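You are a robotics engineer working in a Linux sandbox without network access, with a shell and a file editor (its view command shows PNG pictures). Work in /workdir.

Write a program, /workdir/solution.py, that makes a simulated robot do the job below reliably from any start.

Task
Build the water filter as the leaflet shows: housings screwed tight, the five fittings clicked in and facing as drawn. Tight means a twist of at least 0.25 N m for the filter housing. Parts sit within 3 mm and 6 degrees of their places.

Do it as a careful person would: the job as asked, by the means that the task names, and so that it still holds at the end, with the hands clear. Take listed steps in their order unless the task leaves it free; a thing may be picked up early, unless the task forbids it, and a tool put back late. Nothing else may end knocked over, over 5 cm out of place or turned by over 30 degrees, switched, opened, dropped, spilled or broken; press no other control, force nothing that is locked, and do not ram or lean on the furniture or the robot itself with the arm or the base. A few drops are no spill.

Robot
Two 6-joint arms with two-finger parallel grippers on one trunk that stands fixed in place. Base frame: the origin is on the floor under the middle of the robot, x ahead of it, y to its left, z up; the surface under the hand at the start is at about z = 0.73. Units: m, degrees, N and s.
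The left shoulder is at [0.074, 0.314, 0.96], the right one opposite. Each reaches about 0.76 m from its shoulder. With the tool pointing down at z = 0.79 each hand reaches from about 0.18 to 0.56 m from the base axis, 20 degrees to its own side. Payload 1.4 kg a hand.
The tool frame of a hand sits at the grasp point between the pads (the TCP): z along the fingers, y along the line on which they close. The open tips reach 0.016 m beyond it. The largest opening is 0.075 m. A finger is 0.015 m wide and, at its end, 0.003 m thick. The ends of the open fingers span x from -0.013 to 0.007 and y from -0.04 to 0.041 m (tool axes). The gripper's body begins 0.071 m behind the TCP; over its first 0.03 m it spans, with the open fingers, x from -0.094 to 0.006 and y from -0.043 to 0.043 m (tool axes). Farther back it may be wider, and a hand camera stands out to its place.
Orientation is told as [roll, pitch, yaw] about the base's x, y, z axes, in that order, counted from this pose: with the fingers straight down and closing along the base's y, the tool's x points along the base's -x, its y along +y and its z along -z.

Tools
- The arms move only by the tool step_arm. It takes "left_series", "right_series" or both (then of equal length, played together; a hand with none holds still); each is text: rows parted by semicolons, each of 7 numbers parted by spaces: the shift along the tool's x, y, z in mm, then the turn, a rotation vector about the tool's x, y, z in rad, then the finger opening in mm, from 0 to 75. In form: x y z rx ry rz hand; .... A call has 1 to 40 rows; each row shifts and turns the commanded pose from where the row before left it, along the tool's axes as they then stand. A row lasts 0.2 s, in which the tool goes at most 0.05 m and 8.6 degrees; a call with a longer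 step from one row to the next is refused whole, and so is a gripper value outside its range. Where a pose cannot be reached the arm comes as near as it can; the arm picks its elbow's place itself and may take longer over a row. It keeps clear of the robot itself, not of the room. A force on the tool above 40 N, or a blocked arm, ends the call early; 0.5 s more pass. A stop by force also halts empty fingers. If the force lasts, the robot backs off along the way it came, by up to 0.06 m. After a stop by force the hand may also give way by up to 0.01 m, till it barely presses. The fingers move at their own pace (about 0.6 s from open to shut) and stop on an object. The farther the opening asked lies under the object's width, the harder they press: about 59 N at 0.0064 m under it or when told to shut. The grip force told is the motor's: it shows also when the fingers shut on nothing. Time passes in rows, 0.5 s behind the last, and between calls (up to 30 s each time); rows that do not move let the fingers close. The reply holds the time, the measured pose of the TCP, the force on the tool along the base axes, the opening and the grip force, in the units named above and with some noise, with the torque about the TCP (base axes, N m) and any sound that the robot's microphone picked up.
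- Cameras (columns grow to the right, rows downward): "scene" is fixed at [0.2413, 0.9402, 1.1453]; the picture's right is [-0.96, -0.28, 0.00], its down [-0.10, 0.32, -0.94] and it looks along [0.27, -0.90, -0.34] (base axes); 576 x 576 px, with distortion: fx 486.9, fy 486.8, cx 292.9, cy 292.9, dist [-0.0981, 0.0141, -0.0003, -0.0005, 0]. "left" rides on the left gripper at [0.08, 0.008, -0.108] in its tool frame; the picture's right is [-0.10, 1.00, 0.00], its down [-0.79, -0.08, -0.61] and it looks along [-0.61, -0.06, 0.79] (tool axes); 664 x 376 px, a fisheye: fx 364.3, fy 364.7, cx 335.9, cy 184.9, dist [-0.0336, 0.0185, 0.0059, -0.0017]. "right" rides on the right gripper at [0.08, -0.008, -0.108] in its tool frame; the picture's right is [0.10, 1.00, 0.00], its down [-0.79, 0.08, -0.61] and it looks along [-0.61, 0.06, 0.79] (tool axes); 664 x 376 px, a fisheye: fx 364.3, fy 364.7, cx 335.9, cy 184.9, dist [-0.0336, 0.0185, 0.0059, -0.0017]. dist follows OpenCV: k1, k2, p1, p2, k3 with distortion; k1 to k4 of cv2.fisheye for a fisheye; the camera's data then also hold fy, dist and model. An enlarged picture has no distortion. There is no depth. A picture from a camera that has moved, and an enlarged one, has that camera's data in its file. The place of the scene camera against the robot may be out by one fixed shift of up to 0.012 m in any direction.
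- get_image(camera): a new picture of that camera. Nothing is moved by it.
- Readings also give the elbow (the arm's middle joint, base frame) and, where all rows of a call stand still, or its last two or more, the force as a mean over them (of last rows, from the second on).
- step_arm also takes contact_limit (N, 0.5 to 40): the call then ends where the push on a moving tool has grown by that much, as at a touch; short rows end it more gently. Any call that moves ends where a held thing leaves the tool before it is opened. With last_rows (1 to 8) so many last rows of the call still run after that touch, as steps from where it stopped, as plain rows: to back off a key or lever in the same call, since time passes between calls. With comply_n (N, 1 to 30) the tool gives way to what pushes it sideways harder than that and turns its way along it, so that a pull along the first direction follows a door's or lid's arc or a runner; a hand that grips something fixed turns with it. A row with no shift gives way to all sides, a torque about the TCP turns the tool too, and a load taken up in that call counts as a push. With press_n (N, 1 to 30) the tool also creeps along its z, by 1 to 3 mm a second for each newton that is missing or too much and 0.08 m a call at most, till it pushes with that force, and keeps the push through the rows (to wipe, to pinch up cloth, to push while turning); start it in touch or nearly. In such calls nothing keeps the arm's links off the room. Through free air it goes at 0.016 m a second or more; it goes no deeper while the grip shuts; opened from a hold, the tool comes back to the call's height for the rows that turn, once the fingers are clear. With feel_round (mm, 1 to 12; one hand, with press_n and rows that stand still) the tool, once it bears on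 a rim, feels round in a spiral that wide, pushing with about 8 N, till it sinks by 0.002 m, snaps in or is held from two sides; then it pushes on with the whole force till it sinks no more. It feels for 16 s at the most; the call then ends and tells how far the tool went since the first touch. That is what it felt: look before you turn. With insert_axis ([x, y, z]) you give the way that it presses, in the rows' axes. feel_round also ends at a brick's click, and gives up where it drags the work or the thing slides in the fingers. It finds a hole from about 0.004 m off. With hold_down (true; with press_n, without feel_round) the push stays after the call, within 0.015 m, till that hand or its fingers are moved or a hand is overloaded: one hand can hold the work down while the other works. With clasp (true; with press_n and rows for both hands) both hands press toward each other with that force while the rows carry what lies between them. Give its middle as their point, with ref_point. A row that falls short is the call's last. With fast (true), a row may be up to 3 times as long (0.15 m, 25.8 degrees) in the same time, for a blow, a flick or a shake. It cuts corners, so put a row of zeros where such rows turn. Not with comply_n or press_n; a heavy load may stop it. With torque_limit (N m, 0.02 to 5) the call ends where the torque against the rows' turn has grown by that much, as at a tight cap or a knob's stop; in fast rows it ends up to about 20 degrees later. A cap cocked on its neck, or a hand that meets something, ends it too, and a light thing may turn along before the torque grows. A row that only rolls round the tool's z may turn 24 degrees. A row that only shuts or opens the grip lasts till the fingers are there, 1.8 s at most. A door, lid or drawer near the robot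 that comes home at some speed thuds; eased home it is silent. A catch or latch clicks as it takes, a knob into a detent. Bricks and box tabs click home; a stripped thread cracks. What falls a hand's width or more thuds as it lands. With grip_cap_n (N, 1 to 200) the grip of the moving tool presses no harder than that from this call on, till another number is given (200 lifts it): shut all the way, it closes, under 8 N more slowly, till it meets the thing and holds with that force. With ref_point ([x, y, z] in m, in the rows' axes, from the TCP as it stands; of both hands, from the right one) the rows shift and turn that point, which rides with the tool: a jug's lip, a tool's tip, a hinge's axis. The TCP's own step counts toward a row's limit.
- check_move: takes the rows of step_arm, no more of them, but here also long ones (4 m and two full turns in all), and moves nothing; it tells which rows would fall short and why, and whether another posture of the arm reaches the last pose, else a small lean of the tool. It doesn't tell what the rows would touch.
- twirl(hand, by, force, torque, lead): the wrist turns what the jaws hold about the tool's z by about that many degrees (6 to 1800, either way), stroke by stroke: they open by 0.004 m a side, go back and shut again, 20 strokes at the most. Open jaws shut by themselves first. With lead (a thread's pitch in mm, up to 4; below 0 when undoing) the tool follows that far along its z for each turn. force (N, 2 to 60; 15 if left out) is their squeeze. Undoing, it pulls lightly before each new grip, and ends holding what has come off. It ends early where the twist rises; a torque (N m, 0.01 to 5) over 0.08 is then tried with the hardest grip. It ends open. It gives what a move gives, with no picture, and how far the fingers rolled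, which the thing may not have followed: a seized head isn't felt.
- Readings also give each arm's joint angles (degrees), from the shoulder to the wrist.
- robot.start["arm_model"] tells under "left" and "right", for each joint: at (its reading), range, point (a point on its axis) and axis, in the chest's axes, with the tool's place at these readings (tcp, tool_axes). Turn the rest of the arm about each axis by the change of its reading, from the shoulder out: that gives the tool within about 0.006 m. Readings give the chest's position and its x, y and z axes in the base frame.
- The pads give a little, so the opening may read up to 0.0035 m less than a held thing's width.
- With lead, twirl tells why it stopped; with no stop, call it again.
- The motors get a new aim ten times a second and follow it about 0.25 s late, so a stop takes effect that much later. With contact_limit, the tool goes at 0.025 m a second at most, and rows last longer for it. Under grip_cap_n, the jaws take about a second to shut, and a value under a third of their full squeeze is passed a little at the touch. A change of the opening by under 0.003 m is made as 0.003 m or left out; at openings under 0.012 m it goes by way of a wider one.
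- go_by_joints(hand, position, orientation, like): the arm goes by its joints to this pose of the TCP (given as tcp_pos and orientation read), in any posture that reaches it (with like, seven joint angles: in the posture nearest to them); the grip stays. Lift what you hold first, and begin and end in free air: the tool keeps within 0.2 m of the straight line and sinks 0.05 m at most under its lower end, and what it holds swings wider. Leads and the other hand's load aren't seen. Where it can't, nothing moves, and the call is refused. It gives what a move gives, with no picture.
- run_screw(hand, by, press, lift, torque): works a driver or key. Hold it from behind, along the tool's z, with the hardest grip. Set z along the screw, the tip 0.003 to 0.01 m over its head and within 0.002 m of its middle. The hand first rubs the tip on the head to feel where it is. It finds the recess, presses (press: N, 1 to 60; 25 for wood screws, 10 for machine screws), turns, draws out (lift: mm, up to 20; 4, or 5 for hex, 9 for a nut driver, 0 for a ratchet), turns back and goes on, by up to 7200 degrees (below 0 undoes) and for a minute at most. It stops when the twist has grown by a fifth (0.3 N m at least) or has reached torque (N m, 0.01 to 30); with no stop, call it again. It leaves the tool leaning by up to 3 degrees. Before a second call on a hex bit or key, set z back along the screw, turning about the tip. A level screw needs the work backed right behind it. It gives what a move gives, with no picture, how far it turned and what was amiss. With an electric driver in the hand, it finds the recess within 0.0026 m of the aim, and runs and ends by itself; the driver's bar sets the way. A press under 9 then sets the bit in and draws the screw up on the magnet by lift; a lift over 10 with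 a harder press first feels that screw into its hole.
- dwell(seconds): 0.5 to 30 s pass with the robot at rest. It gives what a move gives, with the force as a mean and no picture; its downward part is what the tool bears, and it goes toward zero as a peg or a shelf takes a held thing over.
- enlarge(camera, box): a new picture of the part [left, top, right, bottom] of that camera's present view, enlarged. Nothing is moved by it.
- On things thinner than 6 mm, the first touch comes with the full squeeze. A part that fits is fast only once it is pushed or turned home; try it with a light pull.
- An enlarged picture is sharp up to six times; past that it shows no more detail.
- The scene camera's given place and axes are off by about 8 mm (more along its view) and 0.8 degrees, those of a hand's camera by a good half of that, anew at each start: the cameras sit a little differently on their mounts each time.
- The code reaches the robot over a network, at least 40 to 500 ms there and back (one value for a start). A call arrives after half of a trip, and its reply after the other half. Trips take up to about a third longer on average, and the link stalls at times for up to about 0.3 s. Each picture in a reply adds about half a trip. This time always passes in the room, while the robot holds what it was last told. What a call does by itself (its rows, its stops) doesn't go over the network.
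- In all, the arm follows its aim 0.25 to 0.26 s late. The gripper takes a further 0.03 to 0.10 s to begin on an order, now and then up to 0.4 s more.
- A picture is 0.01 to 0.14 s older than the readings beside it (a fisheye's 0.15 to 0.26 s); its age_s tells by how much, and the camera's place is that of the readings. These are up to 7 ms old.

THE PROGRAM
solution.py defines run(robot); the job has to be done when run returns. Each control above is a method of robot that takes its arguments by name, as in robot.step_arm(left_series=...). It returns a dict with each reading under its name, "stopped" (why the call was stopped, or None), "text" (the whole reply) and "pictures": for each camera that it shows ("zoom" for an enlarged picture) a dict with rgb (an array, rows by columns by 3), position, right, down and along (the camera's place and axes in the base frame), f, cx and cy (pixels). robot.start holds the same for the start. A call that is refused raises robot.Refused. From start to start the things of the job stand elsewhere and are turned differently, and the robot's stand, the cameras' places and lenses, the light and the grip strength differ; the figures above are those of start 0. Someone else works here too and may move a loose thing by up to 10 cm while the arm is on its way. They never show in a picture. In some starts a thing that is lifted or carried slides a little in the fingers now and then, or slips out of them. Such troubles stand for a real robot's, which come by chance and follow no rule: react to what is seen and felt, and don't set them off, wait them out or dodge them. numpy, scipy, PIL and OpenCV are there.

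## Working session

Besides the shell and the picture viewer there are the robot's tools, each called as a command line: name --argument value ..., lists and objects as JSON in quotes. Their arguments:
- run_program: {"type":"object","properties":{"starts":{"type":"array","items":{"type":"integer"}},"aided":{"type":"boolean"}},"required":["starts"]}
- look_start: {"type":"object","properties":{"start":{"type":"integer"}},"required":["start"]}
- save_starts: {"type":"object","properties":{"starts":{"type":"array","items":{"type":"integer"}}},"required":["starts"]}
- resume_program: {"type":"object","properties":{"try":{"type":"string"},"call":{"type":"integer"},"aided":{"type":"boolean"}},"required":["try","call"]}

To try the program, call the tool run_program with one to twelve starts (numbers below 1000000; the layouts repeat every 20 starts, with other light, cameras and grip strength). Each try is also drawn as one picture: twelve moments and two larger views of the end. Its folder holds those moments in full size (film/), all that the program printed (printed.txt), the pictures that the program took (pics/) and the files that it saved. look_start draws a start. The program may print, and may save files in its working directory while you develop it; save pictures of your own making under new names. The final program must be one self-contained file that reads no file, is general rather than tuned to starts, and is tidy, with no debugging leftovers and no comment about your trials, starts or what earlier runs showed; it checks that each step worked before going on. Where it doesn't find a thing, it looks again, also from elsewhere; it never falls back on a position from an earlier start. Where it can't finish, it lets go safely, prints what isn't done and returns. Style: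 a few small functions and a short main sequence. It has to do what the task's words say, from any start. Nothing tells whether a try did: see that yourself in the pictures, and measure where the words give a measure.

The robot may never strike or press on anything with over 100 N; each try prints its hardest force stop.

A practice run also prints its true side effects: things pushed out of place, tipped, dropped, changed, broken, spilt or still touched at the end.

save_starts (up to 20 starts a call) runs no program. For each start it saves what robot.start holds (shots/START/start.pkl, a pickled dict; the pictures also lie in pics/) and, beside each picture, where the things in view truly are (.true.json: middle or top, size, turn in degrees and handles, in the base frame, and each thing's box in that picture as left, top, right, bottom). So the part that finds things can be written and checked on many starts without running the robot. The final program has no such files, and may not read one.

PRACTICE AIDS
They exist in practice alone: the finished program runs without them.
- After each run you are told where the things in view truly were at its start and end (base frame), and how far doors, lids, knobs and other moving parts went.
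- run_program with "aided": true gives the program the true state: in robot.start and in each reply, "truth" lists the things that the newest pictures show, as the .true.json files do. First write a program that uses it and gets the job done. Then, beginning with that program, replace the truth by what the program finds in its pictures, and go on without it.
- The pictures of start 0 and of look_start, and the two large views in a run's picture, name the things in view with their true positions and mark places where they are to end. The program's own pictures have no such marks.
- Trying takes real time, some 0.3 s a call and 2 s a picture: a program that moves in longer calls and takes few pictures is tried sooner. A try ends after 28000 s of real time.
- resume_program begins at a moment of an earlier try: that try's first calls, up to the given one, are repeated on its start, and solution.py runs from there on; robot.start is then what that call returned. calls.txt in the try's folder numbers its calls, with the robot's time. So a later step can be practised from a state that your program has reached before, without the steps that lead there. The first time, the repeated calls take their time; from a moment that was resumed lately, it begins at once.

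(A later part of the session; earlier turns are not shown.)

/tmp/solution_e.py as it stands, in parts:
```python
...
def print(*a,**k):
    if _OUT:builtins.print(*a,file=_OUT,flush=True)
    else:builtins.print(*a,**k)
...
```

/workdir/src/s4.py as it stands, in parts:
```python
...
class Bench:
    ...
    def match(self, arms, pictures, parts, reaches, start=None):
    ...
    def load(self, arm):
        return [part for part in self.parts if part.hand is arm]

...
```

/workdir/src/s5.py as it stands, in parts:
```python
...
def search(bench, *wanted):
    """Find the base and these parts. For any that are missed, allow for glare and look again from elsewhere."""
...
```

```bash
cd /workdir && cat dev/hooks.py dev/common.py dev/trace.py dev/sum.sh dev/sub.py; cat dev/ob.py; ls; ls tries 2>/dev/null | tail -5
```

```text
# ---- development hooks
import os,pickle,time,base64,zlib,traceback
np.set_printoptions(precision=2,suppress=True,linewidth=220)
LOG=[]
class Spy:
    def __init__(s,robot):s.r=robot;s.start=dict(robot.start,pictures=robot.start.get('pictures') or pickle.load(open('/workdir/shots/7/start.pkl','rb'))['pictures']);s.Refused=robot.Refused;s.n=0;s.last=robot.start;s.truth=robot.start.get('truth')
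    def __getattr__(s,k):
        f=getattr(s.r,k)
        def g(**a):
            r=f(**a);s.n+=1;s.last=r
            if r.get('truth'):s.truth=r['truth']
            extra={k2:v for k2,v in r.items() if k2 not in('pictures','truth','text','stopped','clock','taken','stops so far') and not k2.startswith(('left_','right_','chest','left joints','right joints')) }
            if extra or r.get('stopped'):print('  #',s.n,(r.get('stopped') or '')[:70],str(extra)[:260])
            LOG.append(dict(n=s.n,call=k,args=a,r={k2:v for k2,v in r.items() if k2 not in('pictures','text')}))
            return r
        return g
def truth(robot,name,near):
    c=[t for t in robot.truth or[] if name in t['name']]
    if not c:return None
    t=min(c,key=lambda t:np.linalg.norm(np.array(t['centre'])*1000-near))
    return 'T%d,%d,%d/%s/%s'%(*(np.array(t['centre'])*1000-O).round(),t.get('yaw'),t.get('tilt'))
def snap(robot,picture,tag,sets=()):
    im=cv2.resize(np.ascontiguousarray(picture.data['rgb']),None,fx=2,fy=2,interpolation=cv2.INTER_CUBIC)
    cols=[(255,0,255),(0,255,255),(255,255,0),(255,0,0),(0,255,0)]
    for i,(e,pose) in enumerate(sets):
        for u in picture.project(carry(inverse(picture.pose)@pose,e[:,:3])):cv2.circle(im,tuple(np.round(((u+.5)*2-.5)*16).astype(int).tolist()),12,cols[i%5],-1,cv2.LINE_AA,4)
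    cv2.imwrite('v%04d_%s.jpg'%(robot.n,tag.replace(' ','_')),im[::-1,::-1,::-1],[1,88])

import builtins
_OUT=open('out.txt','w') if not os.path.exists('solution.py') or not os.path.exists('src') else None
def print(*a,**k):
    if _OUT:builtins.print(*a,file=_OUT,flush=True)
    else:builtins.print(*a,**k)
O=np.array([532.5,55,775])
def known(b):
    P=parts_of_the_kit();at={'ring':[(395,y,753) for y in(267,345,423)],'cap':[(495,y,745) for y in(265,345,425)],'housing':[(595,y,745) for y in(-155,-240,-325)]}
    for n,ps in at.items():
        for k,p in enumerate(ps):P['%s %d'%(n,k+1)].place=frame(p-O)
    for n,p in(('sediment cartridge',(595,345,745)),('carbon cartridge',(595,425,745)),('resin cartridge',(595,265,745)),('brace',(380,55,745)),('gauge',(385,-265,761)),('drain',(385,-140,761)),('valve',(385,-200,761)),('elbow',(385,-330,761)),('tap',(479,-175,761))):P[n].place=frame(p-O)
    b.parts=list(P.values());share_out(b.parts);return P
def save(b,tag):pickle.dump(state(b),open('state_%s.pkl'%tag,'wb'))
def state(b):
    r=b.left.robot
    return dict(arms=[{k:v for k,v in a.__dict__.items() if k not in('robot','lens','reply','picture','sounds')} for a in b.arms],parts={p.name:{k:(v.name if isinstance(v,Arm) else v) for k,v in p.__dict__.items() if k not in('kind','shape')} for p in b.parts},n=r.n)
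def load(b,path):
    st=pickle.load(open('/workdir/runs/'+path,'rb'));P=known(b);b.left.robot.n=st['n']
    for a,d in zip(b.arms,st['arms']):a.__dict__.update(d);a.weight=weight_levers(a.joints,a.side)
    if 'base' in st:
        for a in b.arms:a.errors=a.errors-np.r_[O,np.zeros(21)];a.adrift=False;a.placed=a is b.left
        for n,d in st['parts'].items():
            if n[:3] in('rin','cap','sed','car','res'):
                p=P[n[:-1]+' %d'%(int(n[-1])+1) if n[-1].isdigit() else n+' cartridge'];p.place=frame(-O)@d['place'] if n[:3]!='rin' else p.goal;p.spread=SEATED
        return P
    for p in b.parts:
        p.__dict__.update(st['parts'][p.name])
        if p.hand:p.hand=getattr(b,p.hand)
    return P
TN={'tap':'spout','rin':'sealing','sed':'sediment','car':'carbon','res':'resin','cap':'cap','hou':'housing','bra':'brace','gau':'gauge','dra':'drain','elb':'elbow','val':'valve'}
def tr(b,part):return truth(b.left.robot,TN[part.name[:3]],part.pose[:3,3]+O)
def f1(v):return '['+' '.join('%.1f'%x for x in v)+']'
def pv(P):return between(np.eye(4),P)
def auto(robot):
    import glob,re
    c=[]
    for f in glob.glob('/workdir/runs/*/out.txt'):
        for tag,t in re.findall(r'STEP (\S+) call \d+ t(\d+)',open(f).read()):
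            if abs(int(t)-robot.start['clock'])<2.5:
                p=f.split('/')[-2]+'/state_%s.pkl'%tag;st=pickle.load(open('/workdir/runs/'+p,'rb'))
                c.append((sum(np.abs(d['joints']-np.delete(robot.start[d['name']+'_joint angles'],2)).sum() for d in st['arms']),p,tag))
    e,p,tag=min(c);print('RESUME',p,'%.1f'%e);b=Bench(robot);P=load(b,p)
    steps=steps_of_the_leaflet(P);k=['%s_%s'%(s.__name__,q.name.replace(' ','')) for s,q,*_ in steps].index(tag)
    return b,P,steps[k:]
def carry_on(robot):
    b,P,steps=auto(robot)
    for s,*p in steps[:globals().get('NSTEPS')]:
        try:do(b,s,*p)
        except Trouble as t:print('GAVE UP',t);clear_hands(b)
    clear_hands(b)
import sys,functools
SPY=[];OBS=[]
def _wrap():
    global press_ring,feel_facing,_obs,choose_hold,choose_stroke,do,locate,find_base,run,_run
    _obs=obs=Bench.observe
    def observe(b,arms,parts=(),**k):
        st=state(b);A=[a.pose for a in arms];Q=[p.place for p in parts];pics=obs(b,arms,parts,**k);tag=sys._getframe(1).f_code.co_name
        print(' %d %s b%.2f'%(arms[0].robot.n,tag,b.base.share),*[f1(between(P,a.pose)[:3]) for P,a in zip(A,arms)],*['%s %.2f d%s at%s %s'%(p.name[:9],p.share,f1(between(q,p.place)[:3]),f1(pv(p.pose)),tr(b,p) or'') for p,q in list(zip(parts,Q))[:1]],*['%.2f'%p.share for p in parts[1:]],'w%.1f'%arms[0].width)
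        for a,pic in zip(arms,pics):snap(a.robot,pic,(parts[0].name[:9] if parts else '')+'_'+tag+'_'+a.name[0],[(p.edges_in(pic,b.blockers(p,a)),p.pose) for p in[b.base,*parts]])
        OBS.append(dict(st=st,tag=tag,arms=[a.name for a in arms],parts=[p.name for p in parts],truth=arms[0].robot.truth,data=[{k:v for k,v in p.data.items() if k!='rgb'} for p in pics],png=[cv2.imencode('.png',np.ascontiguousarray(p.data['rgb']))[1] for p in pics],after=state(b)))
        return pics
    Bench.observe=observe
    mv=Arm.move
    def move(a,*g,**k):
        mv(a,*g,**k);tag=sys._getframe(1).f_code.co_name
        if k.get('free')==False:print('    ~',a.robot.n,tag,'%.0f'%yaw_of(g[-1]),f1(between(g[-1],a.pose)[:3]),'M',a.reply[a.name+'_moment'][2],'w%.1f'%a.width)
    Arm.move=move
    rb=Arm.rub
    def rub(a,P,*g):
        rb(a,P,*g);print('    rub',a.robot.n,f1(between(P,a.pose)))
    Arm.rub=rub
    pu=Arm.push
    def push(a,P,pt,F):
        n=len(a.sounds);pu(a,P,pt,F);print('    push',a.robot.n,-F,f1(between(P,a.pose)),*a.sounds[n:])
    Arm.push=push
    wa=Bench.watch
    def watch(b,*a):
        r=wa(b,*a);print('  eye',f1(r[0].pose[:3,3]) if r else 'NONE');return r
    Bench.watch=watch
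    ch,cs,d,lo,fb=choose_hold,choose_stroke,do,locate,find_base
    def choose_hold(b,part,*a,**k):
        h=ch(b,part,*a,**k)
        print('HOLD',part.name,h.arm.name,'z %.0f lean %.0f head %.0f spin %.0f mark %.1f'%(h.grasp[2,3],np.degrees(np.arccos(-h.grasp[2,2])),yaw_of(h.grasp),h.spin,h.mark))
        return h
    def choose_stroke(b,part):
        r=cs(b,part);print('STROKE',r[0].name,r[1],r[2][0],r[2][-1]);return r
    def do(b,step,part,*more):
        r=b.left.robot;tag='%s_%s'%(step.__name__,part.name.replace(' ',''))
        b.left.drive([],1);save(b,tag);print('STEP',tag,'call',r.n,'t%.0f cpu%.0f'%(b.left.reply['clock'],time.process_time()))
        return d(b,step,part,*more)
    def locate(b,part,pics,*sl):
        lo(b,part,pics,*sl);print('  found',part.name,'%.2f'%part.share,f1(pv(part.pose)[[0,1,5]]+(*O[:2],0)) if part in b.parts else 'NO')
    def find_base(b,a):
        fb(b,a);print('  base',a.name,a.placed,'%.2f'%b.base.share,f1(a.errors[:12]))
    pr=press_ring
    def press_ring(b,a,c,f):
        r=pr(b,a,c,f);print('    down %.2f'%darkness(r,c,27.8),truth(SPY[0],'sealing',c[:3,3]+O));return r
    ff=feel_facing
    def feel_facing(b,p):
        ff(b,p);print('TOUCH %.1f'%yaw_of(p.pose))
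    _run=run
    def run(robot,f=None):
        robot=Spy(robot);SPY[:]=[robot]
        try:(f or (globals().get('trial') or (carry_on if robot.start['clock']>1 else _run)))(robot)
        except Exception:print(traceback.format_exc())
        print('END t%.0f cpu%.0f'%(robot.last.get('clock',0),time.process_time()));pickle.dump(LOG,open('log.pkl','wb'));pickle.dump(OBS,open('obs.pkl','wb'))
_wrap()
#!/bin/bash
# per step: observations before entering / rubs, snap force, true yaw at leave
for d in /workdir/runs/$1*; do echo ${d##*/} $(awk '/^STEP (start|fit_)/{if(s&&(e>1||r>3))printf "%s:%d/%d ",s,e,r; s=$2;sub(/.*_/,"",s);e=0;r=0} / enter /{e++} /rub/{r++} /push.*snap/{printf "F%d ",-$3} END{if(e>1||r>3)printf "%s:%d/%d",s,e,r}' $d/out.txt) $(tail -1 $d/out.txt); grep -E '^(Trying|Given|GAVE|FINAL|VIEW|Traceback)|Error|stopped' $d/out.txt | cut -c1-${2:-130}; done
def sub(f,a,b):
    f='/workdir/'+f;s=open(f).read();assert s.count(a)==1,(f,a,s.count(a));open(f,'w').write(s.replace(a,b))
def cut(f,a,b,new):
    f='/workdir/'+f;s=open(f).read();i=s.index(a);j=s.index(b,i+1) if b else len(s);open(f,'w').write(s[:i]+new+s[j:])
import sys,pickle,glob,numpy as np,cv2
sys.path.insert(0,'/workdir')
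import solution as S
from solution import *
ST=pickle.load(open('/workdir/shots/7/start.pkl','rb'))
class R0:
    start=ST;n=0
def arm_of(d):
    a=Arm(R0,d['name'],[]);a.__dict__.update(d);a.weight=weight_levers(a.joints,a.side);return a
def pics_of(o,which='after'):
    out=[]
    for name,data,png in zip(o['arms'],o['data'],o['png']):
        a=arm_of(o[which]['arms'][0 if name=='left' else 1]);p=Picture(dict(data,rgb=cv2.imdecode(png,1)),a.pose@a.mount);p.blockers=[(gripper(round(a.width)),a.pose,2)];p.arm=a;out.append(p)
    return out
def bench_of(o,which='st'):
    b=Bench(R0);P=known(b)
    for a,d in zip(b.arms,o[which]['arms']):a.__dict__.update(d);a.weight=weight_levers(a.joints,a.side)
    b.parts=[]
    for n,d in o[which]['parts'].items():
        p=P.get(n) or Part(n,BRACE if n.endswith('b') else HOUSING);p.__dict__.update(d);P[n]=p;b.parts.append(p)
        if p.hand:p.hand=getattr(b,p.hand)
    for name,data,png in zip(o['arms'],o['data'],o['png']):
        a=getattr(b,name);a.picture=lambda a=a,data=data,png=png:Picture(dict(data,rgb=cv2.imdecode(png,1)),a.pose@a.mount)
    return b,P,[getattr(b,n) for n in o['arms']]
def show(items,cols=3,size=260,half=90):
    ims=[]
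    for p,sets,c,txt in items:
        u=p.project(carry(inverse(p.pose),c));k=size/2/half
        M=np.array([[-k,0,size/2+k*u[0]],[0,-k,size/2+k*u[1]]]);im=cv2.warpAffine(np.ascontiguousarray(p.data['rgb'][...,::-1]),M,(size,size),flags=cv2.INTER_CUBIC)
        for e,pose in sets:
            for v in p.project(carry(inverse(p.pose)@pose,e[:,:3])):cv2.circle(im,tuple(np.round((M@np.r_[v,1])*16).astype(int).tolist()),10,(255,0,255),-1,cv2.LINE_AA,4)
        cv2.putText(im,txt,(2,12),0,.4,(0,0,255),1);ims.append(im)
    while len(ims)%cols:ims.append(0*ims[0])
    cv2.imwrite('/tmp/m.png',np.vstack([np.hstack(ims[i:i+cols]) for i in range(0,len(ims),cols)]))
exec(open('/workdir/dev/pfit.py').read())
def survey(d,limit=10):
    """re-runs the first survey's observations with the present code"""
    obs=[o for o in pickle.load(open(d+'/obs.pkl','rb'))[:limit] if o['tag']=='look_round'];pics=[];last={};sh=[]
    for o in obs:
        b,P,(a,)=bench_of(o);b.parts=[]
        if a.name in last:
            a.errors,a.doubt,j=last[a.name];a.forget(np.abs(a.joints-j).max())
        pics+=S._obs(b,[a]);last[a.name]=a.errors,a.doubt,a.joints;sh.append('%.2f'%b.base.share)
    return b,pics,sh
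dev
pics
runs
shots
solution.py
src
src_050
src_old1
start0
```

```bash
cd /workdir && ls runs | tail -14; d=$(ls -d runs/052*60); grep -n -A70 'STEP fit_housing' $d/out.txt | grep -n -B30 -A40 'Trying' | head -120 | cut -c1-200
```

```text
051_start39
051_start40
052_start44
052_start45
052_start46
052_start47
052_start48
052_start49
052_start50
052_start51
052_start55
052_start56
052_start60
052_start62
17-143-    rub 315 [-2.4 2.8 1.6 0.9 -0.1 -0.3]
18-144-    rub 316 [-2.7 2.4 1.9 1.2 -0.2 -0.4]
19-145- 321 enter b0.86 [3.1 -2.7 -2.2] [2.7 1.9 0.7] housing 1 0.80 d[-1.8 0.2 2.8] at[33.9 85.4 13.1 0.6 0.1 49.6] T32,85,78/-40.0/0 0.55 0.15 w53.7
20-146-    rub 326 [-0.1 2.0 3.7 0.5 0.3 0.1]
21-147-    rub 327 [-0.5 1.3 3.9 0.7 -0.0 -0.1]
22-148-    rub 328 [-4.2 1.4 1.5 0.5 0.5 -0.2]
23-149- 333 enter b0.87 [5.4 -1.1 -0.9] [8.7 2.8 0.7] housing 1 0.77 d[-1.3 -0.2 3.0] at[33.4 85.9 13.6 0.4 -0.0 50.0] T26,84,78/-40.0/0 0.63 0.15 w53.7
24-150-    rub 335 [-1.0 1.0 1.1 0.5 0.3 -0.0]
25-151-    rub 336 [-1.2 0.9 1.4 0.9 -0.0 -0.3]
26-152- 341 enter b0.86 [3.1 0.7 -1.2] [4.5 1.9 0.5] housing 1 0.82 d[-1.1 -0.1 2.1] at[33.3 86.2 13.7 0.6 0.0 50.3] T24,84,78/-39.0/0 0.57 0.14 w53.7
27-153-    rub 352 [-4.3 2.9 2.0 0.1 1.2 0.3]
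28-154-    rub 353 [-4.3 2.8 2.0 0.4 1.1 0.3]
29-155-    rub 354 [-4.6 2.8 1.7 0.8 0.9 -0.2]
30-156-    rub 355 [-4.9 2.9 1.9 1.4 0.6 -0.5]
31-157- 360 enter b0.87 [5.9 0.2 -0.5] [9.6 2.4 1.2] housing 1 0.80 d[-0.6 -1.1 1.3] at[33.0 86.6 14.0 0.3 -0.1 49.3] T18,84,78/-39.0/0 0.53 0.12 w53.7
32-158-    rub 362 [-1.7 2.9 1.7 -0.1 0.4 0.1]
33-159-    rub 363 [-2.0 2.7 1.7 0.5 0.1 -0.1]
34-160-    rub 364 [-2.5 2.3 1.6 1.3 -0.3 -0.5]
35-161- 370 enter b0.90 [6.1 0.5 -0.5] [9.4 3.3 0.3] housing 1 0.81 d[-1.4 -0.1 2.5] at[32.9 87.2 14.1 0.5 -0.1 50.6] T12,83,78/-37.0/0 0.32 0.09 w53.7
36-162-    rub 381 [-2.4 3.7 1.6 0.1 0.8 0.4]
37-163-    rub 382 [-2.4 3.6 1.9 0.6 0.5 0.1]
38-164-    rub 383 [-2.9 3.5 2.4 1.4 0.1 -0.2]
39-165-    rub 384 [-3.0 3.7 2.2 1.5 0.0 -0.3]
40-166- 389 enter b0.89 [4.9 -0.2 -0.3] [5.2 1.2 0.0] housing 1 0.81 d[-0.6 -0.6 1.0] at[33.1 87.2 14.4 0.4 -0.1 49.8] T10,83,78/-37.0/0 0.25 0.03 w53.7
41-167-    rub 391 [-1.5 3.1 1.5 0.1 0.2 0.1]
42-168-    rub 392 [-1.2 3.2 1.9 0.3 0.1 0.0]
43-169-    rub 393 [-1.3 2.5 1.9 1.1 -0.3 -0.2]
44-170-    rub 394 [-1.6 2.8 1.9 1.3 -0.5 -0.6]
45-171- 399 enter b0.86 [4.8 -0.1 -0.8] [6.4 1.6 -0.2] housing 1 0.77 d[-0.9 0.1 1.8] at[32.9 87.3 13.9 0.6 0.1 49.8] T6,82,78/-36.0/0 0.36 0.00 w53.7
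46-172-  # 400 stopped in row 11 (right hand): the arm was blocked; the commanded pos {'stopped in row 11 (right hand)': 'the arm was blocked; the commanded pose is now the measured one'}
47:173-Trying again: the right arm was held up (stopped in row 11 (right hand): the arm was blocked; the commanded pose is now the measured one).
48-174-  # 409  {'heard': 'thud, thud'}
49-175- 410 put_back b0.00 [-0.0 -0.0 -0.0] housing 1 0.48 d[4.7 0.9 0.1] at[88.5 -393.7 7.0 -1.1 -1.5 -2.5] T96,-389,80/-79.0/48 w53.5
50-176-    ~ 421 sink 10 [5.3 -1.8 6.4] M -0.03 w53.5
51-177-    push 425 -4 [13.4 -3.3 16.8 -1.0 -5.4 -0.2]
52-178-    push 429 -8 [12.3 -2.8 15.9 -1.0 -4.9 -0.2]
53-179- 435 leave b0.00 [0.0 0.0 0.0] housing 1 0.00 d[0.0 0.0 0.0] at[67.0 -379.1 -30.7 0.0 0.0 -0.0] T102,-383,-3/-82.0/90 w68.4
54-180-HOLD housing 1 right z 94 lean 62 head 10 spin 50 mark -6.8
55-181- 444 seize b0.64 [7.9 0.0 1.3] housing 1 0.00 d[-0.3 -0.3 0.2] at[66.7 -379.4 -30.6 0.0 -0.0 -0.0] T102,-383,-3/-82.0/90 w75.0
56:182-Trying again: the housing 1 is not where it was.
57-183- 455 look_round b0.28 [0.0 0.0 0.0] w75.0
58-184- 457 look_round b0.34 [0.0 0.0 0.0] w75.0
59-185- 459 look_round b0.41 [0.0 0.0 0.0] w75.0
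60-186- 461 look_round b0.28 [0.0 0.0 0.0] w75.0
61-187- 463 look_round b0.33 [0.0 0.0 0.0] w75.0
62-188- 466 look_round b0.18 [0.0 0.0 0.0] w75.0
63-189- 468 look_round b0.20 [0.0 0.0 0.0] w75.0
64-190- 470 look_round b0.10 [0.0 0.0 0.0] w75.0
65-191- 472 look_round b0.16 [0.0 0.0 0.0] w75.0
66-192- 474 look_round b0.23 [0.0 0.0 0.0] w75.0
67-193-  found housing 1 0.27 NO
68-194-  found housing 1 0.30 NO
69-195-  found housing 1 0.37 NO
70-196- 477 look_round b0.24 [0.0 0.0 0.0] w75.0
71-197- 479 look_round b0.53 [-17.2 21.7 -0.6] w75.0
```

```bash
cd /workdir && d=$(ls -d runs/052*49); grep -A45 'STEP fit_brace' $d/out.txt | cut -c1-220; d=$(ls -d runs/052*44);  grep -A25 'STEP fit_on_peg_resin' $d/out.txt | cut -c1-220
```

```text
STEP fit_brace_brace call 649 t1662 cpu234
HOLD brace left z 17 lean 45 head -90 spin 0 mark -32.9
 652 seize b0.93 [-0.2 1.7 -0.7] brace 0.97 d[0.3 -0.6 -0.2] at[-153.0 -1.2 -30.1 0.0 0.1 0.2] T-152,0,-24/-90.0/0 w48.0
 658 take b0.99 [0.3 0.7 -0.2] brace 0.94 d[-1.0 0.1 0.4] at[-156.8 0.7 4.5 0.8 0.6 0.3] T-156,3,10/-90.0/1 w27.0
  eye [-232.0 -12.3 210.5]
 662 bring b0.98 [-2.6 3.8 -7.1] [-0.3 0.9 -0.5] brace 0.89 d[0.0 -0.1 -0.1] at[27.7 1.5 140.6 1.1 -7.0 -0.5] T26,2,147/-90.0/7 0.73 0.85 0.90 w27.0
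 665 enter b0.99 [0.8 -1.7 2.1] [0.2 -0.1 -0.0] brace 0.92 d[-0.2 -0.1 0.2] at[34.8 1.5 152.5 0.0 -9.5 0.4] T32,2,159/-89.0/10 0.59 0.80 0.86 w27.0
    rub 667 [-3.1 1.4 -0.4 0.3 0.4 -0.0]
    rub 668 [-3.9 0.7 -0.1 0.2 0.1 -0.1]
 675 enter b0.99 [-0.2 -1.4 0.2] [-0.1 0.0 0.0] brace 0.91 d[0.0 0.0 -0.0] at[33.6 0.9 145.2 0.1 -8.8 0.0] T32,2,152/-90.0/9 0.71 0.83 0.80 w27.0
    rub 683 [1.9 -0.3 -6.1 1.1 -0.3 -0.3]
    ~ 685 sink -90 [1.9 -1.3 -4.9] M -0.02 w27.0
 691 leave b0.57 [-4.4 -33.3 2.1] brace 0.32 d[-0.0 -0.0 0.7] at[34.5 -0.0 124.1 0.1 0.0 -2.7] T36,1,129/-90.0/0 w42.1
Trying again: the brace is not seated.
Trying again: the brace is out of reach.
Trying again: the brace is out of reach.
Given up: the brace is out of reach. Not fitted: brace, drain, valve, gauge, elbow, tap.
END t1841 cpu243
STEP fit_on_peg_resincartridge call 173 t464 cpu268
HOLD resin cartridge left z 64 lean 40 head -0 spin -20 mark -2.6
 175 seize b0.82 [0.1 -0.9 0.1] resin car 0.83 d[0.3 -0.3 0.3] at[63.3 210.2 -29.9 0.0 -0.2 0.0] T62,210,21/-90.0/0 w54.2
 183 take b0.87 [-0.0 0.4 -0.0] resin car 0.60 d[4.3 -0.7 4.2] at[57.1 209.4 -4.0 -0.4 1.1 0.1] T58,209,26/-91.0/1 w33.1
 185 bring b0.82 [-0.4 -0.3 -0.5] resin car 0.49 d[10.9 -0.4 7.3] at[14.4 -86.7 26.6 0.2 4.3 -21.3] T18,-87,69/-112.0/6 w33.1
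 187 enter b1.00 [-0.1 0.1 -0.4] resin car 0.77 d[9.3 -0.1 1.8] at[17.1 -76.8 18.3 1.5 5.8 -20.1] T22,-78,69/-110.0/9 w33.1
    rub 189 [-4.3 6.7 -6.8 1.5 0.9 0.2]
    ~ 191 sink -20 [5.6 1.4 16.1] M 0.0 w32.9
    push 193 -4 [6.8 3.2 13.8 0.0 -1.9 0.7]
    push 195 -8 [6.7 2.7 14.0 -0.1 -1.9 0.8]
 199 leave b0.00 [0.0 0.0 0.0] resin car 0.05 d[0.0 0.0 0.0] at[34.5 -85.0 0.0 0.0 0.0 -20.0] T184,-113,-22/-96.0/100 w48.1
Trying again: the resin cartridge is not seated.
HOLD resin cartridge right z 64 lean 40 head 50 spin -20 mark -2.5
 209 seize b0.89 [0.6 -1.5 0.6] resin car 0.33 d[-0.3 0.6 -1.6] at[34.2 -84.4 -1.6 -2.0 0.1 -20.0] T184,-113,-22/-96.0/100 w54.0
Trying again: the resin cartridge is not where it was.
 218 look_round b0.86 [0.2 0.5 -0.1] w75.1
 220 look_round b0.82 [0.4 -0.0 0.8] w75.1
 222 look_round b0.90 [-0.2 -0.4 0.3] w75.1
 224 look_round b0.87 [-0.2 -0.6 0.4] w75.1
 226 look_round b0.88 [0.6 0.4 0.6] w75.1
 228 look_round b0.90 [1.1 1.5 -0.9] w68.0
 230 look_round b0.87 [0.1 -0.0 0.6] w68.0
 232 look_round b0.96 [-0.1 0.6 -0.2] w68.0
 234 look_round b0.88 [-0.1 -0.3 0.1] w68.0
 236 look_round b0.89 [0.2 0.6 0.4] w68.0
  found resin cartridge 0.30 NO
```

```bash
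cd /workdir && d=$(ls -d runs/052*60); sed -n 122,146p $d/out.txt | cut -c1-200; echo; for d in runs/052*4[5-8]; do echo $d; awk '/^STEP fit_housing/{p=1} /^STEP tighten/{p=0} p' $d/out.txt | grep -E 'enter|rub|push|leave' | cut -c1-170; done
```

```text
 251 bring b0.10 [-1.2 -1.2 0.0] cap 3 0.89 d[-0.2 0.0 0.4] at[36.0 -82.7 122.8 -0.1 0.2 -49.8] T36,-82,131/-140.0/0 0.86 w39.2
 253 enter b0.40 [0.6 1.1 0.4] cap 3 0.89 d[0.0 -0.1 -0.0] at[31.8 -84.8 107.9 0.2 0.4 -49.9] T32,-84,115/-140.0/1 0.88 w39.2
    rub 255 [-1.5 4.0 -6.8 0.6 0.2 0.2]
    ~ 257 sink -30 [2.5 0.1 3.3] M 0.01 w39.2
 261 leave b0.30 [-1.0 -0.4 -0.1] cap 3 0.87 d[0.3 -0.2 0.6] at[33.9 -84.9 92.1 -0.0 0.8 -50.0] T36,-85,99/-140.0/0 w54.1
STEP fit_housing_housing1 call 262 t648 cpu120
HOLD housing 1 right z 94 lean 69 head 10 spin 50 mark -9.2
 265 seize b0.85 [-5.3 -2.5 -4.4] housing 1 0.81 d[3.2 0.7 0.6] at[67.2 -380.0 -30.7 0.1 0.4 0.0] T62,-380,36/-90.0/0 w75.0
 274 take b0.30 [-0.1 -0.8 -0.5] housing 1 0.97 d[-2.4 1.1 -2.7] at[54.7 -376.8 1.0 0.6 3.8 -0.1] T56,-381,66/-90.0/2 w53.9
  eye [-106.4 219.2 152.5]
 278 bring b0.83 [-0.8 -3.1 -1.3] [-0.1 0.7 0.0] housing 1 0.85 d[1.1 -0.1 -1.3] at[28.4 81.1 123.1 -1.0 1.9 50.1] T30,79,188/-40.0/0 0.94 0.56 w53.9
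 286 bring b0.81 [0.2 -2.5 -0.7] [-0.3 0.2 0.2] housing 1 0.91 d[0.1 -0.0 1.7] at[34.5 84.2 39.6 1.3 -1.8 49.8] T34,81,104/-40.0/2 0.77 0.56 w53.9
 289 enter b0.80 [1.9 -2.7 -0.7] [-0.2 0.1 0.2] housing 1 0.88 d[0.1 -0.0 -0.0] at[34.9 84.5 23.1 -0.1 -0.2 49.8] T36,84,88/-40.0/1 0.65 0.23 w53.9
    rub 291 [0.8 1.1 1.5 0.6 0.0 -0.2]
    rub 292 [0.6 1.2 1.5 0.9 -0.2 -0.3]
 298 enter b0.78 [0.3 -0.7 -0.9] [-0.2 0.0 0.2] housing 1 0.88 d[0.1 0.4 -0.5] at[34.5 83.8 23.6 0.2 0.2 50.0] T34,83,88/-40.0/0 0.86 0.26 w53.9
    rub 303 [-0.9 2.5 1.9 0.2 0.6 -0.1]
    rub 304 [-1.1 2.3 1.7 1.0 0.2 -0.2]
    rub 305 [-1.2 2.2 2.0 1.2 0.2 -0.5]
 312 enter b0.81 [0.1 0.7 0.0] [-0.2 0.1 0.2] housing 1 0.88 d[1.2 -0.4 -1.1] at[35.6 80.7 20.7 -0.6 0.3 49.7] T36,81,86/-40.0/1 0.83 0.23 w53.7
    rub 314 [-2.3 2.5 1.3 0.3 0.2 0.0]
    rub 315 [-2.4 2.8 1.6 0.9 -0.1 -0.3]
    rub 316 [-2.7 2.4 1.9 1.2 -0.2 -0.4]
 321 enter b0.86 [3.1 -2.7 -2.2] [2.7 1.9 0.7] housing 1 0.80 d[-1.8 0.2 2.8] at[33.9 85.4 13.1 0.6 0.1 49.6] T32,85,78/-40.0/0 0.55 0.15 w53.7
    rub 326 [-0.1 2.0 3.7 0.5 0.3 0.1]

runs/052_start45
 271 enter b0.75 [1.4 -1.1 -0.4] [0.1 -0.0 0.1] housing 3 0.91 d[0.1 -0.1 0.0] at[33.2 83.6 19.7 0.1 0.4 59.8] T34,84,86/-30.0/0 0.11 0.78 w53.4
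    rub 273 [-0.4 -0.0 -0.1 0.2 -0.1 0.0]
    push 276 -5 [0.2 -0.0 1.6 0.1 -0.2 -0.2]
 280 leave b0.00 [-0.5 0.7 -0.2] housing 3 0.82 d[-0.0 -0.1 0.9] at[34.5 84.9 12.9 -0.1 0.5 60.0] T34,85,78/-30.0/0 w68.6
 394 enter b0.83 [-0.4 0.6 -0.4] [0.0 -0.1 0.2] housing 1 0.89 d[-0.1 0.0 0.2] at[33.6 1.2 23.0 -0.0 -0.2 89.9] T34,2,90/-1.0/0 0.75 0.87 w54.2
    rub 396 [-0.3 -1.1 -0.7 0.0 0.0 -0.5]
    push 399 -5 [0.9 -2.6 0.8 -0.1 0.1 -0.5]
 403 leave b0.00 [-0.4 -0.1 -1.0] housing 1 0.80 d[0.0 0.0 0.4] at[34.5 0.0 12.4 0.4 -0.9 90.0] T34,0,78/-1.0/0 w68.3
 524 enter b0.84 [-0.6 1.6 -0.4] [0.0 -0.0 0.1] housing 2 0.92 d[0.1 0.0 -0.1] at[33.5 -85.0 22.8 -0.1 0.1 0.0] T34,-84,89/-90.0/0 0.90 0.89 w53.8
    rub 526 [-0.4 -0.2 -0.2 0.1 -0.1 -0.1]
    push 529 -5 [-0.4 0.0 1.4 0.0 -0.2 -0.2]
 533 leave b0.72 [0.1 1.0 0.1] housing 2 0.73 d[-0.1 -0.1 -0.1] at[34.4 -85.1 11.9 -0.7 0.9 -0.0] T34,-85,78/-91.0/0 w69.0
runs/052_start46
 268 enter b0.89 [-1.0 1.4 -0.5] [-0.0 -0.1 0.2] housing 3 0.85 d[-0.4 -0.1 0.1] at[31.4 84.0 17.1 -0.2 1.0 59.8] T32,85,84/-30.0/1 0.72 0.32 w53.6
    rub 270 [0.4 0.0 -1.1 0.6 -0.2 -0.4]
    push 273 -5 [0.3 0.3 1.1 0.5 -0.2 -0.5]
 277 leave b0.00 [0.2 -0.5 -0.4] housing 3 0.88 d[0.0 0.1 0.1] at[34.5 85.1 12.1 -0.5 0.8 60.0] T34,85,78/-30.0/0 w68.5
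 385 enter b0.88 [0.0 -0.0 0.4] [0.1 -0.0 0.1] housing 1 0.81 d[0.3 -0.2 -0.3] at[32.0 -0.9 20.7 -0.0 0.6 89.9] T32,1,87/0.0/1 0.81 0.97 w54.2
    rub 387 [0.3 -0.7 -0.4 0.1 -0.1 -0.2]
    push 390 -5 [0.6 -1.1 1.3 0.0 -0.1 -0.3]
 394 leave b0.00 [0.2 0.2 0.3] housing 1 0.80 d[-0.1 -0.1 0.8] at[34.4 -0.1 12.8 0.0 0.6 90.0] T34,0,78/-1.0/0 w68.2
 511 enter b0.92 [0.0 -0.7 -0.3] [0.0 -0.1 0.1] housing 2 0.85 d[0.2 -0.0 -0.2] at[33.8 -85.9 21.0 -0.2 0.1 0.1] T34,-85,87/-90.0/0 0.85 0.84 w53.9
    rub 513 [0.5 -0.6 -0.5 0.2 -0.4 -0.2]
    push 516 -5 [0.8 -0.3 1.5 -0.0 -0.4 -0.3]
 520 leave b0.66 [0.1 0.9 0.4] housing 2 0.67 d[0.0 -0.3 -0.7] at[34.5 -85.3 11.3 -1.2 1.7 -0.0] T34,-85,78/-90.0/0 w68.8
runs/052_start47
 288 enter b0.74 [1.7 -1.2 -0.7] [-0.2 0.1 0.3] housing 2 0.84 d[-0.2 0.1 0.2] at[34.1 85.4 22.1 0.2 0.1 60.3] T34,86,89/-29.0/0 0.69 0.11 w53.6
    rub 290 [2.2 -1.0 -0.5 0.2 0.1 -0.8]
    push 294 -5 [2.0 -1.3 0.7 0.1 0.0 -0.9]
 298 leave b0.00 [-0.8 -0.1 -0.8] housing 2 0.83 d[0.1 0.1 -0.2] at[34.6 85.1 11.8 -0.3 0.8 60.0] T34,85,78/-29.0/0 w68.6
 402 enter b0.69 [0.7 -1.1 0.3] [0.0 0.1 0.1] housing 1 0.82 d[0.3 -0.1 -0.3] at[32.6 0.4 22.6 0.1 0.2 90.1] T32,2,89/-1.0/0 0.82 0.98 w54.1
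    rub 404 [1.2 -1.5 -0.3 0.2 -0.0 -0.6]
    push 407 -5 [1.5 -1.9 1.4 0.1 -0.1 -0.6]
 411 leave b0.00 [-1.0 1.6 0.1] housing 1 0.84 d[0.1 -0.2 0.5] at[34.6 -0.2 12.5 0.3 0.9 90.0] T34,1,78/-2.0/0 w68.1
 524 enter b0.72 [-0.7 0.8 -0.2] [0.1 -0.0 0.1] housing 3 0.86 d[-0.4 0.1 0.4] at[34.4 -84.4 22.0 -0.0 -0.0 10.0] T34,-83,89/-79.0/1 0.91 0.70 w54.0
    rub 526 [0.3 -0.1 -1.2 0.7 -0.2 -0.6]
    push 529 -5 [0.3 0.6 0.7 0.6 -0.1 -0.6]
 533 leave b0.70 [-0.0 0.6 -0.1] housing 3 0.81 d[0.2 -0.2 -0.5] at[34.7 -85.2 11.5 -0.1 1.1 10.0] T34,-84,78/-79.0/0 w69.0
runs/052_start48
 338 enter b0.81 [-0.4 1.0 0.6] [0.1 0.0 0.0] housing 3 0.83 d[0.1 -0.1 -0.1] at[34.5 84.6 21.2 -0.0 0.2 60.1] T32,87,89/-30.0/1 0.48 0.00 w53.7
    rub 340 [-3.5 1.3 -0.1 0.2 0.4 0.2]
    push 344 -5 [-3.4 2.0 1.6 0.2 0.1 0.1]
 348 leave b0.00 [0.0 0.0 0.0] housing 3 0.36 d[0.0 0.0 0.0] at[34.5 85.0 12.0 0.0 0.0 60.0] T28,89,80/-30.0/1 w68.6
 377 enter b0.86 [-0.6 -2.4 -0.3] [0.1 0.0 0.1] housing 3 0.84 d[-0.4 -0.0 0.7] at[31.8 86.1 18.4 0.1 0.6 60.2] T32,86,85/-29.0/0 0.92 0.97 w53.2
    rub 379 [-1.1 -0.6 -0.3 0.0 -0.0 0.1]
    push 382 -5 [-0.6 0.3 1.6 -0.1 0.1 -0.1]
 386 leave b0.88 [0.6 0.9 -0.6] housing 3 0.81 d[-0.1 0.1 0.6] at[34.4 85.1 12.6 0.4 0.2 60.0] T34,86,78/-28.0/0 w68.2
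 507 enter b0.89 [-0.6 1.1 -0.9] [-0.0 -0.1 0.2] housing 1 0.88 d[0.1 -0.1 -0.1] at[34.6 -2.0 22.3 -0.1 0.1 89.8] T34,-1,88/-1.0/0 0.83 0.85 w54.1
    rub 509 [-1.0 1.3 -0.6 0.3 -0.1 -0.1]
    push 512 -5 [-0.4 0.5 1.0 0.0 -0.1 -0.1]
 516 leave b0.45 [0.9 -1.0 -0.6] housing 1 0.87 d[-0.2 -0.0 0.5] at[34.3 -0.0 12.5 -0.3 0.8 90.0] T34,1,78/-1.0/0 w68.0
 623 enter b0.75 [0.4 -0.3 -0.6] [0.1 -0.1 0.1] housing 2 0.86 d[0.1 0.0 -0.1] at[35.5 -85.9 23.6 -0.1 -0.1 0.2] T34,-85,90/-89.0/1 0.89 0.86 w54.1
    rub 625 [1.1 0.6 -0.9 0.4 -0.3 0.0]
    push 628 -5 [1.0 0.1 1.1 0.2 -0.2 -0.1]
 632 leave b0.68 [-0.6 0.6 -0.3] housing 2 0.82 d[0.1 -0.0 0.1] at[34.6 -85.0 12.1 -0.6 0.9 -0.0] T34,-84,78/-89.0/0 w68.2
```

```bash
cd /workdir && export OMP_NUM_THREADS=1 && cat > /tmp/a.py <<'E'
import pickle,glob,numpy as np
D=[];R=[]
for d in sorted(glob.glob('runs/052*')):
    L=pickle.load(open(d+'/log.pkl','rb'))
    last={}
    for i,e in enumerate(L):
        r=e['r']
        if e['call']=='get_image':
            a=e['args']['camera']
            if a+'_tcp_pos' in r and a in last:
                D.append((np.linalg.norm(np.array(r[a+'_tcp_pos'])-last[a])*1000,d[-2:],e['n']))
        else:
            for a in('left','right'):
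                if a+'_series' in e['args'] or e['args'].get('hand')==a:last[a]=np.array(r[a+'_tcp_pos'])
    import re
    for line in open(d+'/out.txt'):
        m=re.match(r' (\d+) take .*?\] (\w+)',line)
        if m:
            n=int(m[1]);E=[x for x in L if n-3<=x['n']<=n];a=E[-1]['args']['camera']
            z=[x['r'][a+'_tcp_pos'][2]*1000 for x in E];R.append((round(z[1]-z[0],1),m[2],d[-2:]))
print(L[5]['r'].keys())
v=np.array([x[0] for x in D]);print(len(v),np.percentile(v,[50,90,99,99.9]));print([(round(a,1),b,c) for a,b,c in sorted(D)[-25:]])
print(sorted(R)[:12],np.median([r[0] for r in R]))
L=pickle.load(open('runs/052_start60/log.pkl','rb'))
for e in L:
    if 289<=e['n']<=322 or 399<=e['n']<=409:print(e['n'],e['call'],np.round(np.array(e['r']['right_tcp_pos'])*1000,1),e['r']['right_ft_force'],end=' | ')
E
python3 /tmp/a.py; cat runs/05[012]*/out.txt | grep ' leave ' | python3 -c "
import sys,re,collections,numpy as np
D=collections.defaultdict(list)
for l in sys.stdin:
    m=re.search(r'\] (\w+).*? ([01]\.\d\d) d\[.*?at\[(\S+) (\S+) (\S+)',l)
    if m:D[m[1]].append((float(m[2]),float(m[5])))
for k,v in D.items():
    v=np.array(v);print(k,len(v),'share',np.sort(v[:,0])[:5],'z',np.sort(v[:,1])[[0,1,2,-3,-2,-1]])
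"
```

```text
ring 73 share [0.34 0.36 0.36 0.38 0.45] z [-21.9  -0.    0.   -0.   -0.   -0. ]
sediment 24 share [0.62 0.67 0.67 0.71 0.72] z [-0.1  0.   0.1  0.7  0.8  0.8]
carbon 24 share [0.72 0.73 0.75 0.75 0.75] z [-0.1  0.3  0.3  0.6  0.6  0.6]
resin 24 share [0.05 0.71 0.73 0.75 0.77] z [0.  0.2 0.3 0.7 0.8 0.8]
cap 69 share [0.78 0.79 0.8  0.8  0.81] z [91.4 91.5 91.5 93.1 93.2 93.2]
housing 68 share [0.   0.36 0.51 0.65 0.67] z [-30.7  10.8  10.9  13.1  13.1  13.3]
brace 22 share [0.32 0.8  0.86 0.86 0.87] z [122.5 122.6 122.7 123.9 124.1 124.2]
drain 23 share [0.6  0.65 0.67 0.67 0.68] z [-0.1 -0.1 -0.1  1.1  1.4  1.4]
valve 24 share [0.77 0.79 0.81 0.81 0.81] z [-0.2 -0.2 -0.2  1.1  1.3  1.6]
gauge 24 share [0.69 0.7  0.71 0.71 0.71] z [-0.4 -0.4 -0.4  1.1  1.1  1.2]
elbow 44 share [0.54 0.57 0.57 0.57 0.57] z [-0.9 -0.8 -0.5  1.5  2.6  2.8]
tap 50 share [0.27 0.47 0.59 0.59 0.6 ] z [-13.7 -13.2  -1.7   0.6   1.6   1.6]Traceback (most recent call last):
  File "/tmp/a.py", line 20, in <module>
    z=[x['r'][a+'_tcp_pos'][2]*1000 for x in E];R.append((round(z[1]-z[0],1),m[2],d[-2:]))
       ~~~~~~^^^^^^^^^^^^^^
KeyError: 'left_tcp_pos'
```

```bash
cd /workdir && export OMP_NUM_THREADS=1 && cat > /tmp/a.py <<'E'
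import pickle,glob,numpy as np,re
D=[];R=[]
for d in sorted(glob.glob('runs/05[012]*')):
    L=pickle.load(open(d+'/log.pkl','rb'))
    last={}
    for line in open(d+'/out.txt'):
        m=re.match(r' (\d+) take .*?\] (\w+)',line)
        if m:
            n=int(m[1]);E=[x for x in L if n-3<=x['n']<=n]
            if len(E)<4:continue
            a=E[-1]['args']['camera']
            z=[x['r'][a+'_tcp_pos'][2]*1000 for x in E[:3]];R.append((round(z[1]-z[0],1),m[2],d[-2:]))
print([e['r'].keys() for e in L if e['call']=='get_image'][0])
print(sorted(R)[:12],np.median([r[0] for r in R]))
L=pickle.load(open('runs/052_start60/log.pkl','rb'))
for e in L:
    if (289<=e['n']<=322 or 399<=e['n']<=409) and e['call']!='get_image':print(e['n'],np.round(np.array(e['r']['right_tcp_pos'])*1000,1),e['r']['right_ft_force'],end=' | ')
print()
L=pickle.load(open('runs/052_start49/log.pkl','rb'))
for e in L:
    if (685<=e['n']<=694) and e['call']!='get_image':print(e['n'],np.round(np.array(e['r']['left_tcp_pos'])*1000,1),e['r']['left_joint angles'],len(e['args'].get('left_series','').split(';')))
O=pickle.load(open('runs/052_start49/obs.pkl','rb'))
print(O[-1]['data'])
E
python3 /tmp/a.py
```

```text
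dict_keys(['stopped', 'taken', 'truth'])
[(1.7, 'tap', '38'), (10.1, 'gauge', '48'), (11.1, 'gauge', '51'), (11.3, 'housing', '40'), (11.6, 'gauge', '34'), (11.6, 'housing', '48'), (11.7, 'housing', '55'), (11.9, 'housing', '36'), (12.0, 'housing', '62'), (12.1, 'housing', '46'), (12.1, 'housing', '56'), (12.2, 'housing', '51')] 19.9
290 [563.6 153.3 902.9] [-1.8, -1.9, -0.6] | 291 [562.1 154.6 902.4] [6.6, 4.4, 0.1] | 292 [561.8 154.6 902.5] [6.4, 3.9, -0.5] | 293 [563.6 152.3 903.2] [-2.5, -2.0, -0.9] | 294 [563.9 152.  903.2] [0.2, -0.4, -1.3] | 295 [564.3 151.8 903.5] [2.9, 1.4, -2.0] | 296 [564.2 150.8 913.1] [-0.7, -1.6, -1.1] | 299 [564.2 153.8 904.2] [-2.6, -2.1, -0.9] | 300 [566.7 154.3 909. ] [-0.2, -0.3, -1.0] | 301 [564.1 153.7 904.5] [3.2, 3.2, -0.4] | 302 [566.1 152.6 907.8] [-2.9, -3.2, -2.5] | 303 [562.  154.4 902.6] [8.4, 3.0, 0.9] | 304 [561.7 154.1 902.8] [5.4, 2.6, 0.0] | 305 [561.6 153.9 903. ] [7.6, 4.1, -1.1] | 306 [563.5 151.3 903.5] [-2.7, -1.2, -1.9] | 307 [564.4 151.1 903.9] [3.3, 2.8, -1.8] | 308 [564.5 150.8 903.5] [-3.1, -2.6, -1.6] | 309 [564.6 151.3 910. ] [-1.6, -0.9, -1.4] | 310 [566.1 147.6 910.2] [-7.4, -5.6, -0.1] | 313 [566.4 151.8 905. ] [-1.6, -1.3, -0.8] | 314 [561.6 153.8 902.6] [3.5, 3.0, -1.0] | 315 [561.4 154.  903.1] [8.2, 3.8, 0.0] | 316 [561.  153.5 903.5] [9.8, 5.3, -0.5] | 317 [562.8 151.9 903.8] [-1.4, -0.2, -2.7] | 318 [563.3 151.7 904.6] [3.1, 2.6, -2.9] | 319 [563.4 149.8 904.2] [-4.6, -1.8, -4.9] | 322 [560.7 152.  903.4] [-3.2, -3.1, -1.8] | 400 [538.7 152.  900.4] [-0.5, -0.3, -0.1] | 401 [538.6 152.1 900.3] [-1.4, -0.9, 0.9] | 402 [538.6 152.1 900.3] [-1.3, -0.3, -0.3] | 403 [538.5 152.1 900.3] [-0.3, 0.1, -0.4] | 404 [541.  150.  901.4] [-9.5, -5.9, -2.7] | 405 [541.1 150.2 901.5] [-6.1, -3.7, -2.2] | 406 [540.2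 150.5 902.3] [-3.3, -0.3, -5.4] | 407 [537.9 152.3 900.3] [-5.9, -4.0, -2.5] | 408 [537.5 152.7 900.3] [-1.0, -0.5, -2.4] | 409 [ 608.7 -336.3  896.4] [4.0, -1.8, -3.6] | 
685 [568.6  99.4 901.4] [13.3, 66.1, 0.0, 24.0, 77.3, 49.0, -70.0] 11
686 [576.8  95.6 911.9] [13.5, 65.2, 0.0, 24.1, 75.2, 48.8, -70.1] 4
687 [576.6  94.9 910.5] [13.5, 65.7, 0.0, 23.3, 75.6, 48.8, -70.0] 4
688 [578.3  94.3 913.5] [13.6, 65.2, 0.0, 23.7, 74.9, 48.8, -70.0] 4
689 [578.   94.5 913.3] [13.5, 64.9, 0.0, 24.4, 74.5, 48.8, -70.0] 7
690 [568.7 126.  952.3] [10.2, 60.4, 0.0, 24.2, 81.2, 47.4, -74.5] 12
692 [570.1 124.7 951.4] [10.3, 61.6, 0.0, 22.1, 82.1, 47.4, -74.5] 4
693 [571.4 124.9 953.1] [10.2, 63.0, 0.0, 19.0, 83.5, 47.4, -74.4] 4
694 [572.4 125.2 953.5] [10.2, 63.6, 0.0, 17.5, 84.2, 47.4, -74.4] 4
[{'position': array([0.5703, 0.2591, 0.9713]), 'right': array([ 0.9918, -0.0481,  0.1182]), 'down': array([-0.1239, -0.1395,  0.9824]), 'along': array([-0.0308, -0.9891, -0.1443]), 'f': 364.3, 'cx': 335.9, 'cy': 184.9, 'fy': 364.7, 'dist': array([-0.0336,  0.0185,  0.0059, -0.0017]), 'model': 'fisheye', 'age_s': 0.256}]
```

```bash
cd /workdir && export OMP_NUM_THREADS=1 && cat > /tmp/a.py <<'E'
import pickle,glob,numpy as np,re,collections
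R=collections.defaultdict(list)
for d in sorted(glob.glob('runs/04[4-9]*')+glob.glob('runs/05[012]*')):
    try:L={e['n']:e for e in pickle.load(open(d+'/log.pkl','rb'))}
    except Exception:continue
    prev=None
    for line in open(d+'/out.txt'):
        m=re.match(r' (\d+) (\w+) b.*?\] ([a-z]+)',line)
        if m:
            if m[2]=='enter' and prev=='enter':
                n=int(m[1])
                if n not in L:continue
                while L[n]['call']=='get_image':n-=1
                a='left' if 'left_series' in L[n]['args'] else 'right'
                z=[L[k]['r'][a+'_tcp_pos'][2]*1000 for k in(n-2,n-1,n)]
                R[m[3]].append((round(z[1]-z[0],1),round(z[2]-z[0],1),d[5:8]+d[-2:]))
            prev=m[2]
for k,v in R.items():print(k,len(v),sorted(v)[:12])
E
python3 /tmp/a.py
```

```text
valve 56 [(6.0, 8.1, '05037'), (6.3, 7.3, '04415'), (6.5, 7.8, '05036'), (6.5, 7.9, '05035'), (7.1, 7.2, '04522'), (7.1, 9.2, '044t2'), (7.2, 6.5, '05039'), (7.5, 8.8, '05039'), (7.6, 8.4, '05039'), (7.6, 9.0, '04528'), (7.6, 9.8, '04530'), (7.7, 8.0, '05043')]
gauge 28 [(5.3, 6.6, '05035'), (6.5, 7.3, '044t2'), (7.1, 10.2, '04415'), (9.9, 8.5, '05036'), (9.9, 12.1, '04418'), (10.0, 10.8, '04528'), (10.3, 6.1, '05034'), (10.3, 6.9, '044t2'), (10.5, 9.2, '04418'), (10.6, 7.3, '04415'), (10.6, 7.6, '05042'), (10.6, 10.3, '05038')]
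elbow 46 [(2.0, 11.1, '04530'), (3.2, 2.8, '05035'), (3.4, 4.6, '05036'), (3.5, 10.9, '05250'), (3.8, 13.3, '05247'), (4.4, 7.0, '05037'), (4.6, 8.2, '049t9'), (5.4, 9.5, '049t2'), (5.7, 7.1, '04530'), (5.8, 8.3, '04521'), (6.1, 9.5, '04528'), (6.2, 10.3, '049t4')]
tap 52 [(8.1, 6.2, '04415'), (8.3, 8.2, '05033'), (8.6, 9.7, '05041'), (8.8, 11.2, '04522'), (8.9, 6.0, '049t5'), (8.9, 7.3, '05034'), (9.0, 7.5, '04415'), (9.1, 8.7, '05032'), (9.4, 6.6, '04923'), (9.5, 6.3, '046t9'), (9.5, 7.0, '04525'), (9.5, 7.9, '049t9')]
cap 44 [(5.0, 7.8, '05036'), (5.6, 10.4, '04520'), (5.7, 10.2, '04520'), (7.0, 8.5, '04524'), (7.3, 9.7, '05034'), (7.4, 10.1, '04531'), (7.5, 9.2, '04520'), (7.9, 9.1, '04521'), (8.0, 7.3, '05035'), (8.0, 10.0, '05034'), (8.1, 8.7, '04524'), (8.3, 7.2, '04528')]
housing 48 [(0.3, 0.0, '05260'), (0.3, 9.9, '05260'), (0.5, 0.0, '05260'), (0.5, 0.1, '05260'), (0.5, 0.2, '05260'), (0.5, 5.5, '04520'), (0.6, 0.0, '05260'), (0.8, -0.1, '05260'), (0.8, 0.4, '05260'), (1.4, 9.9, '04520'), (1.9, 11.3, '04520'), (3.3, 8.5, '05039')]
drain 22 [(6.9, 9.3, '05033'), (7.2, 6.4, '05043'), (7.2, 7.6, '04525'), (7.5, 8.4, '04528'), (7.8, 7.3, '05138'), (7.9, 7.1, '05039'), (8.9, 9.2, '05036'), (9.0, 6.0, '05034'), (9.5, 7.1, '05139'), (9.6, 9.7, '05042'), (9.7, 5.8, '04531'), (9.8, 5.7, '05041')]
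sediment 15 [(7.5, 10.1, '05043'), (8.0, 9.7, '05034'), (8.1, 6.9, '05036'), (8.1, 11.1, '05040'), (8.3, 10.1, '05038'), (8.3, 12.6, '04521'), (8.4, 9.5, '05035'), (8.5, 8.6, '05037'), (8.7, 10.9, '05032'), (8.8, 10.8, '04531'), (9.2, 9.1, '04530'), (10.0, 9.7, '05039')]
carbon 12 [(6.4, 8.6, '04524'), (6.4, 9.9, '04522'), (7.2, 6.9, '05041'), (7.3, 8.6, '05039'), (7.6, 6.8, '05040'), (7.6, 8.9, '05034'), (7.7, 9.3, '04526'), (8.1, 9.4, '05037'), (8.8, 11.3, '05033'), (8.9, 11.6, '04530'), (9.0, 10.6, '04531'), (9.8, 9.5, '05036')]
resin 3 [(8.3, 5.8, '05036'), (8.5, 10.6, '05039'), (9.5, 5.9, '04525')]
brace 5 [(5.9, 10.3, '05256'), (6.6, 5.8, '04526'), (7.2, 9.1, '05249'), (7.3, 9.8, '04525'), (8.3, 8.4, '04531')]
```

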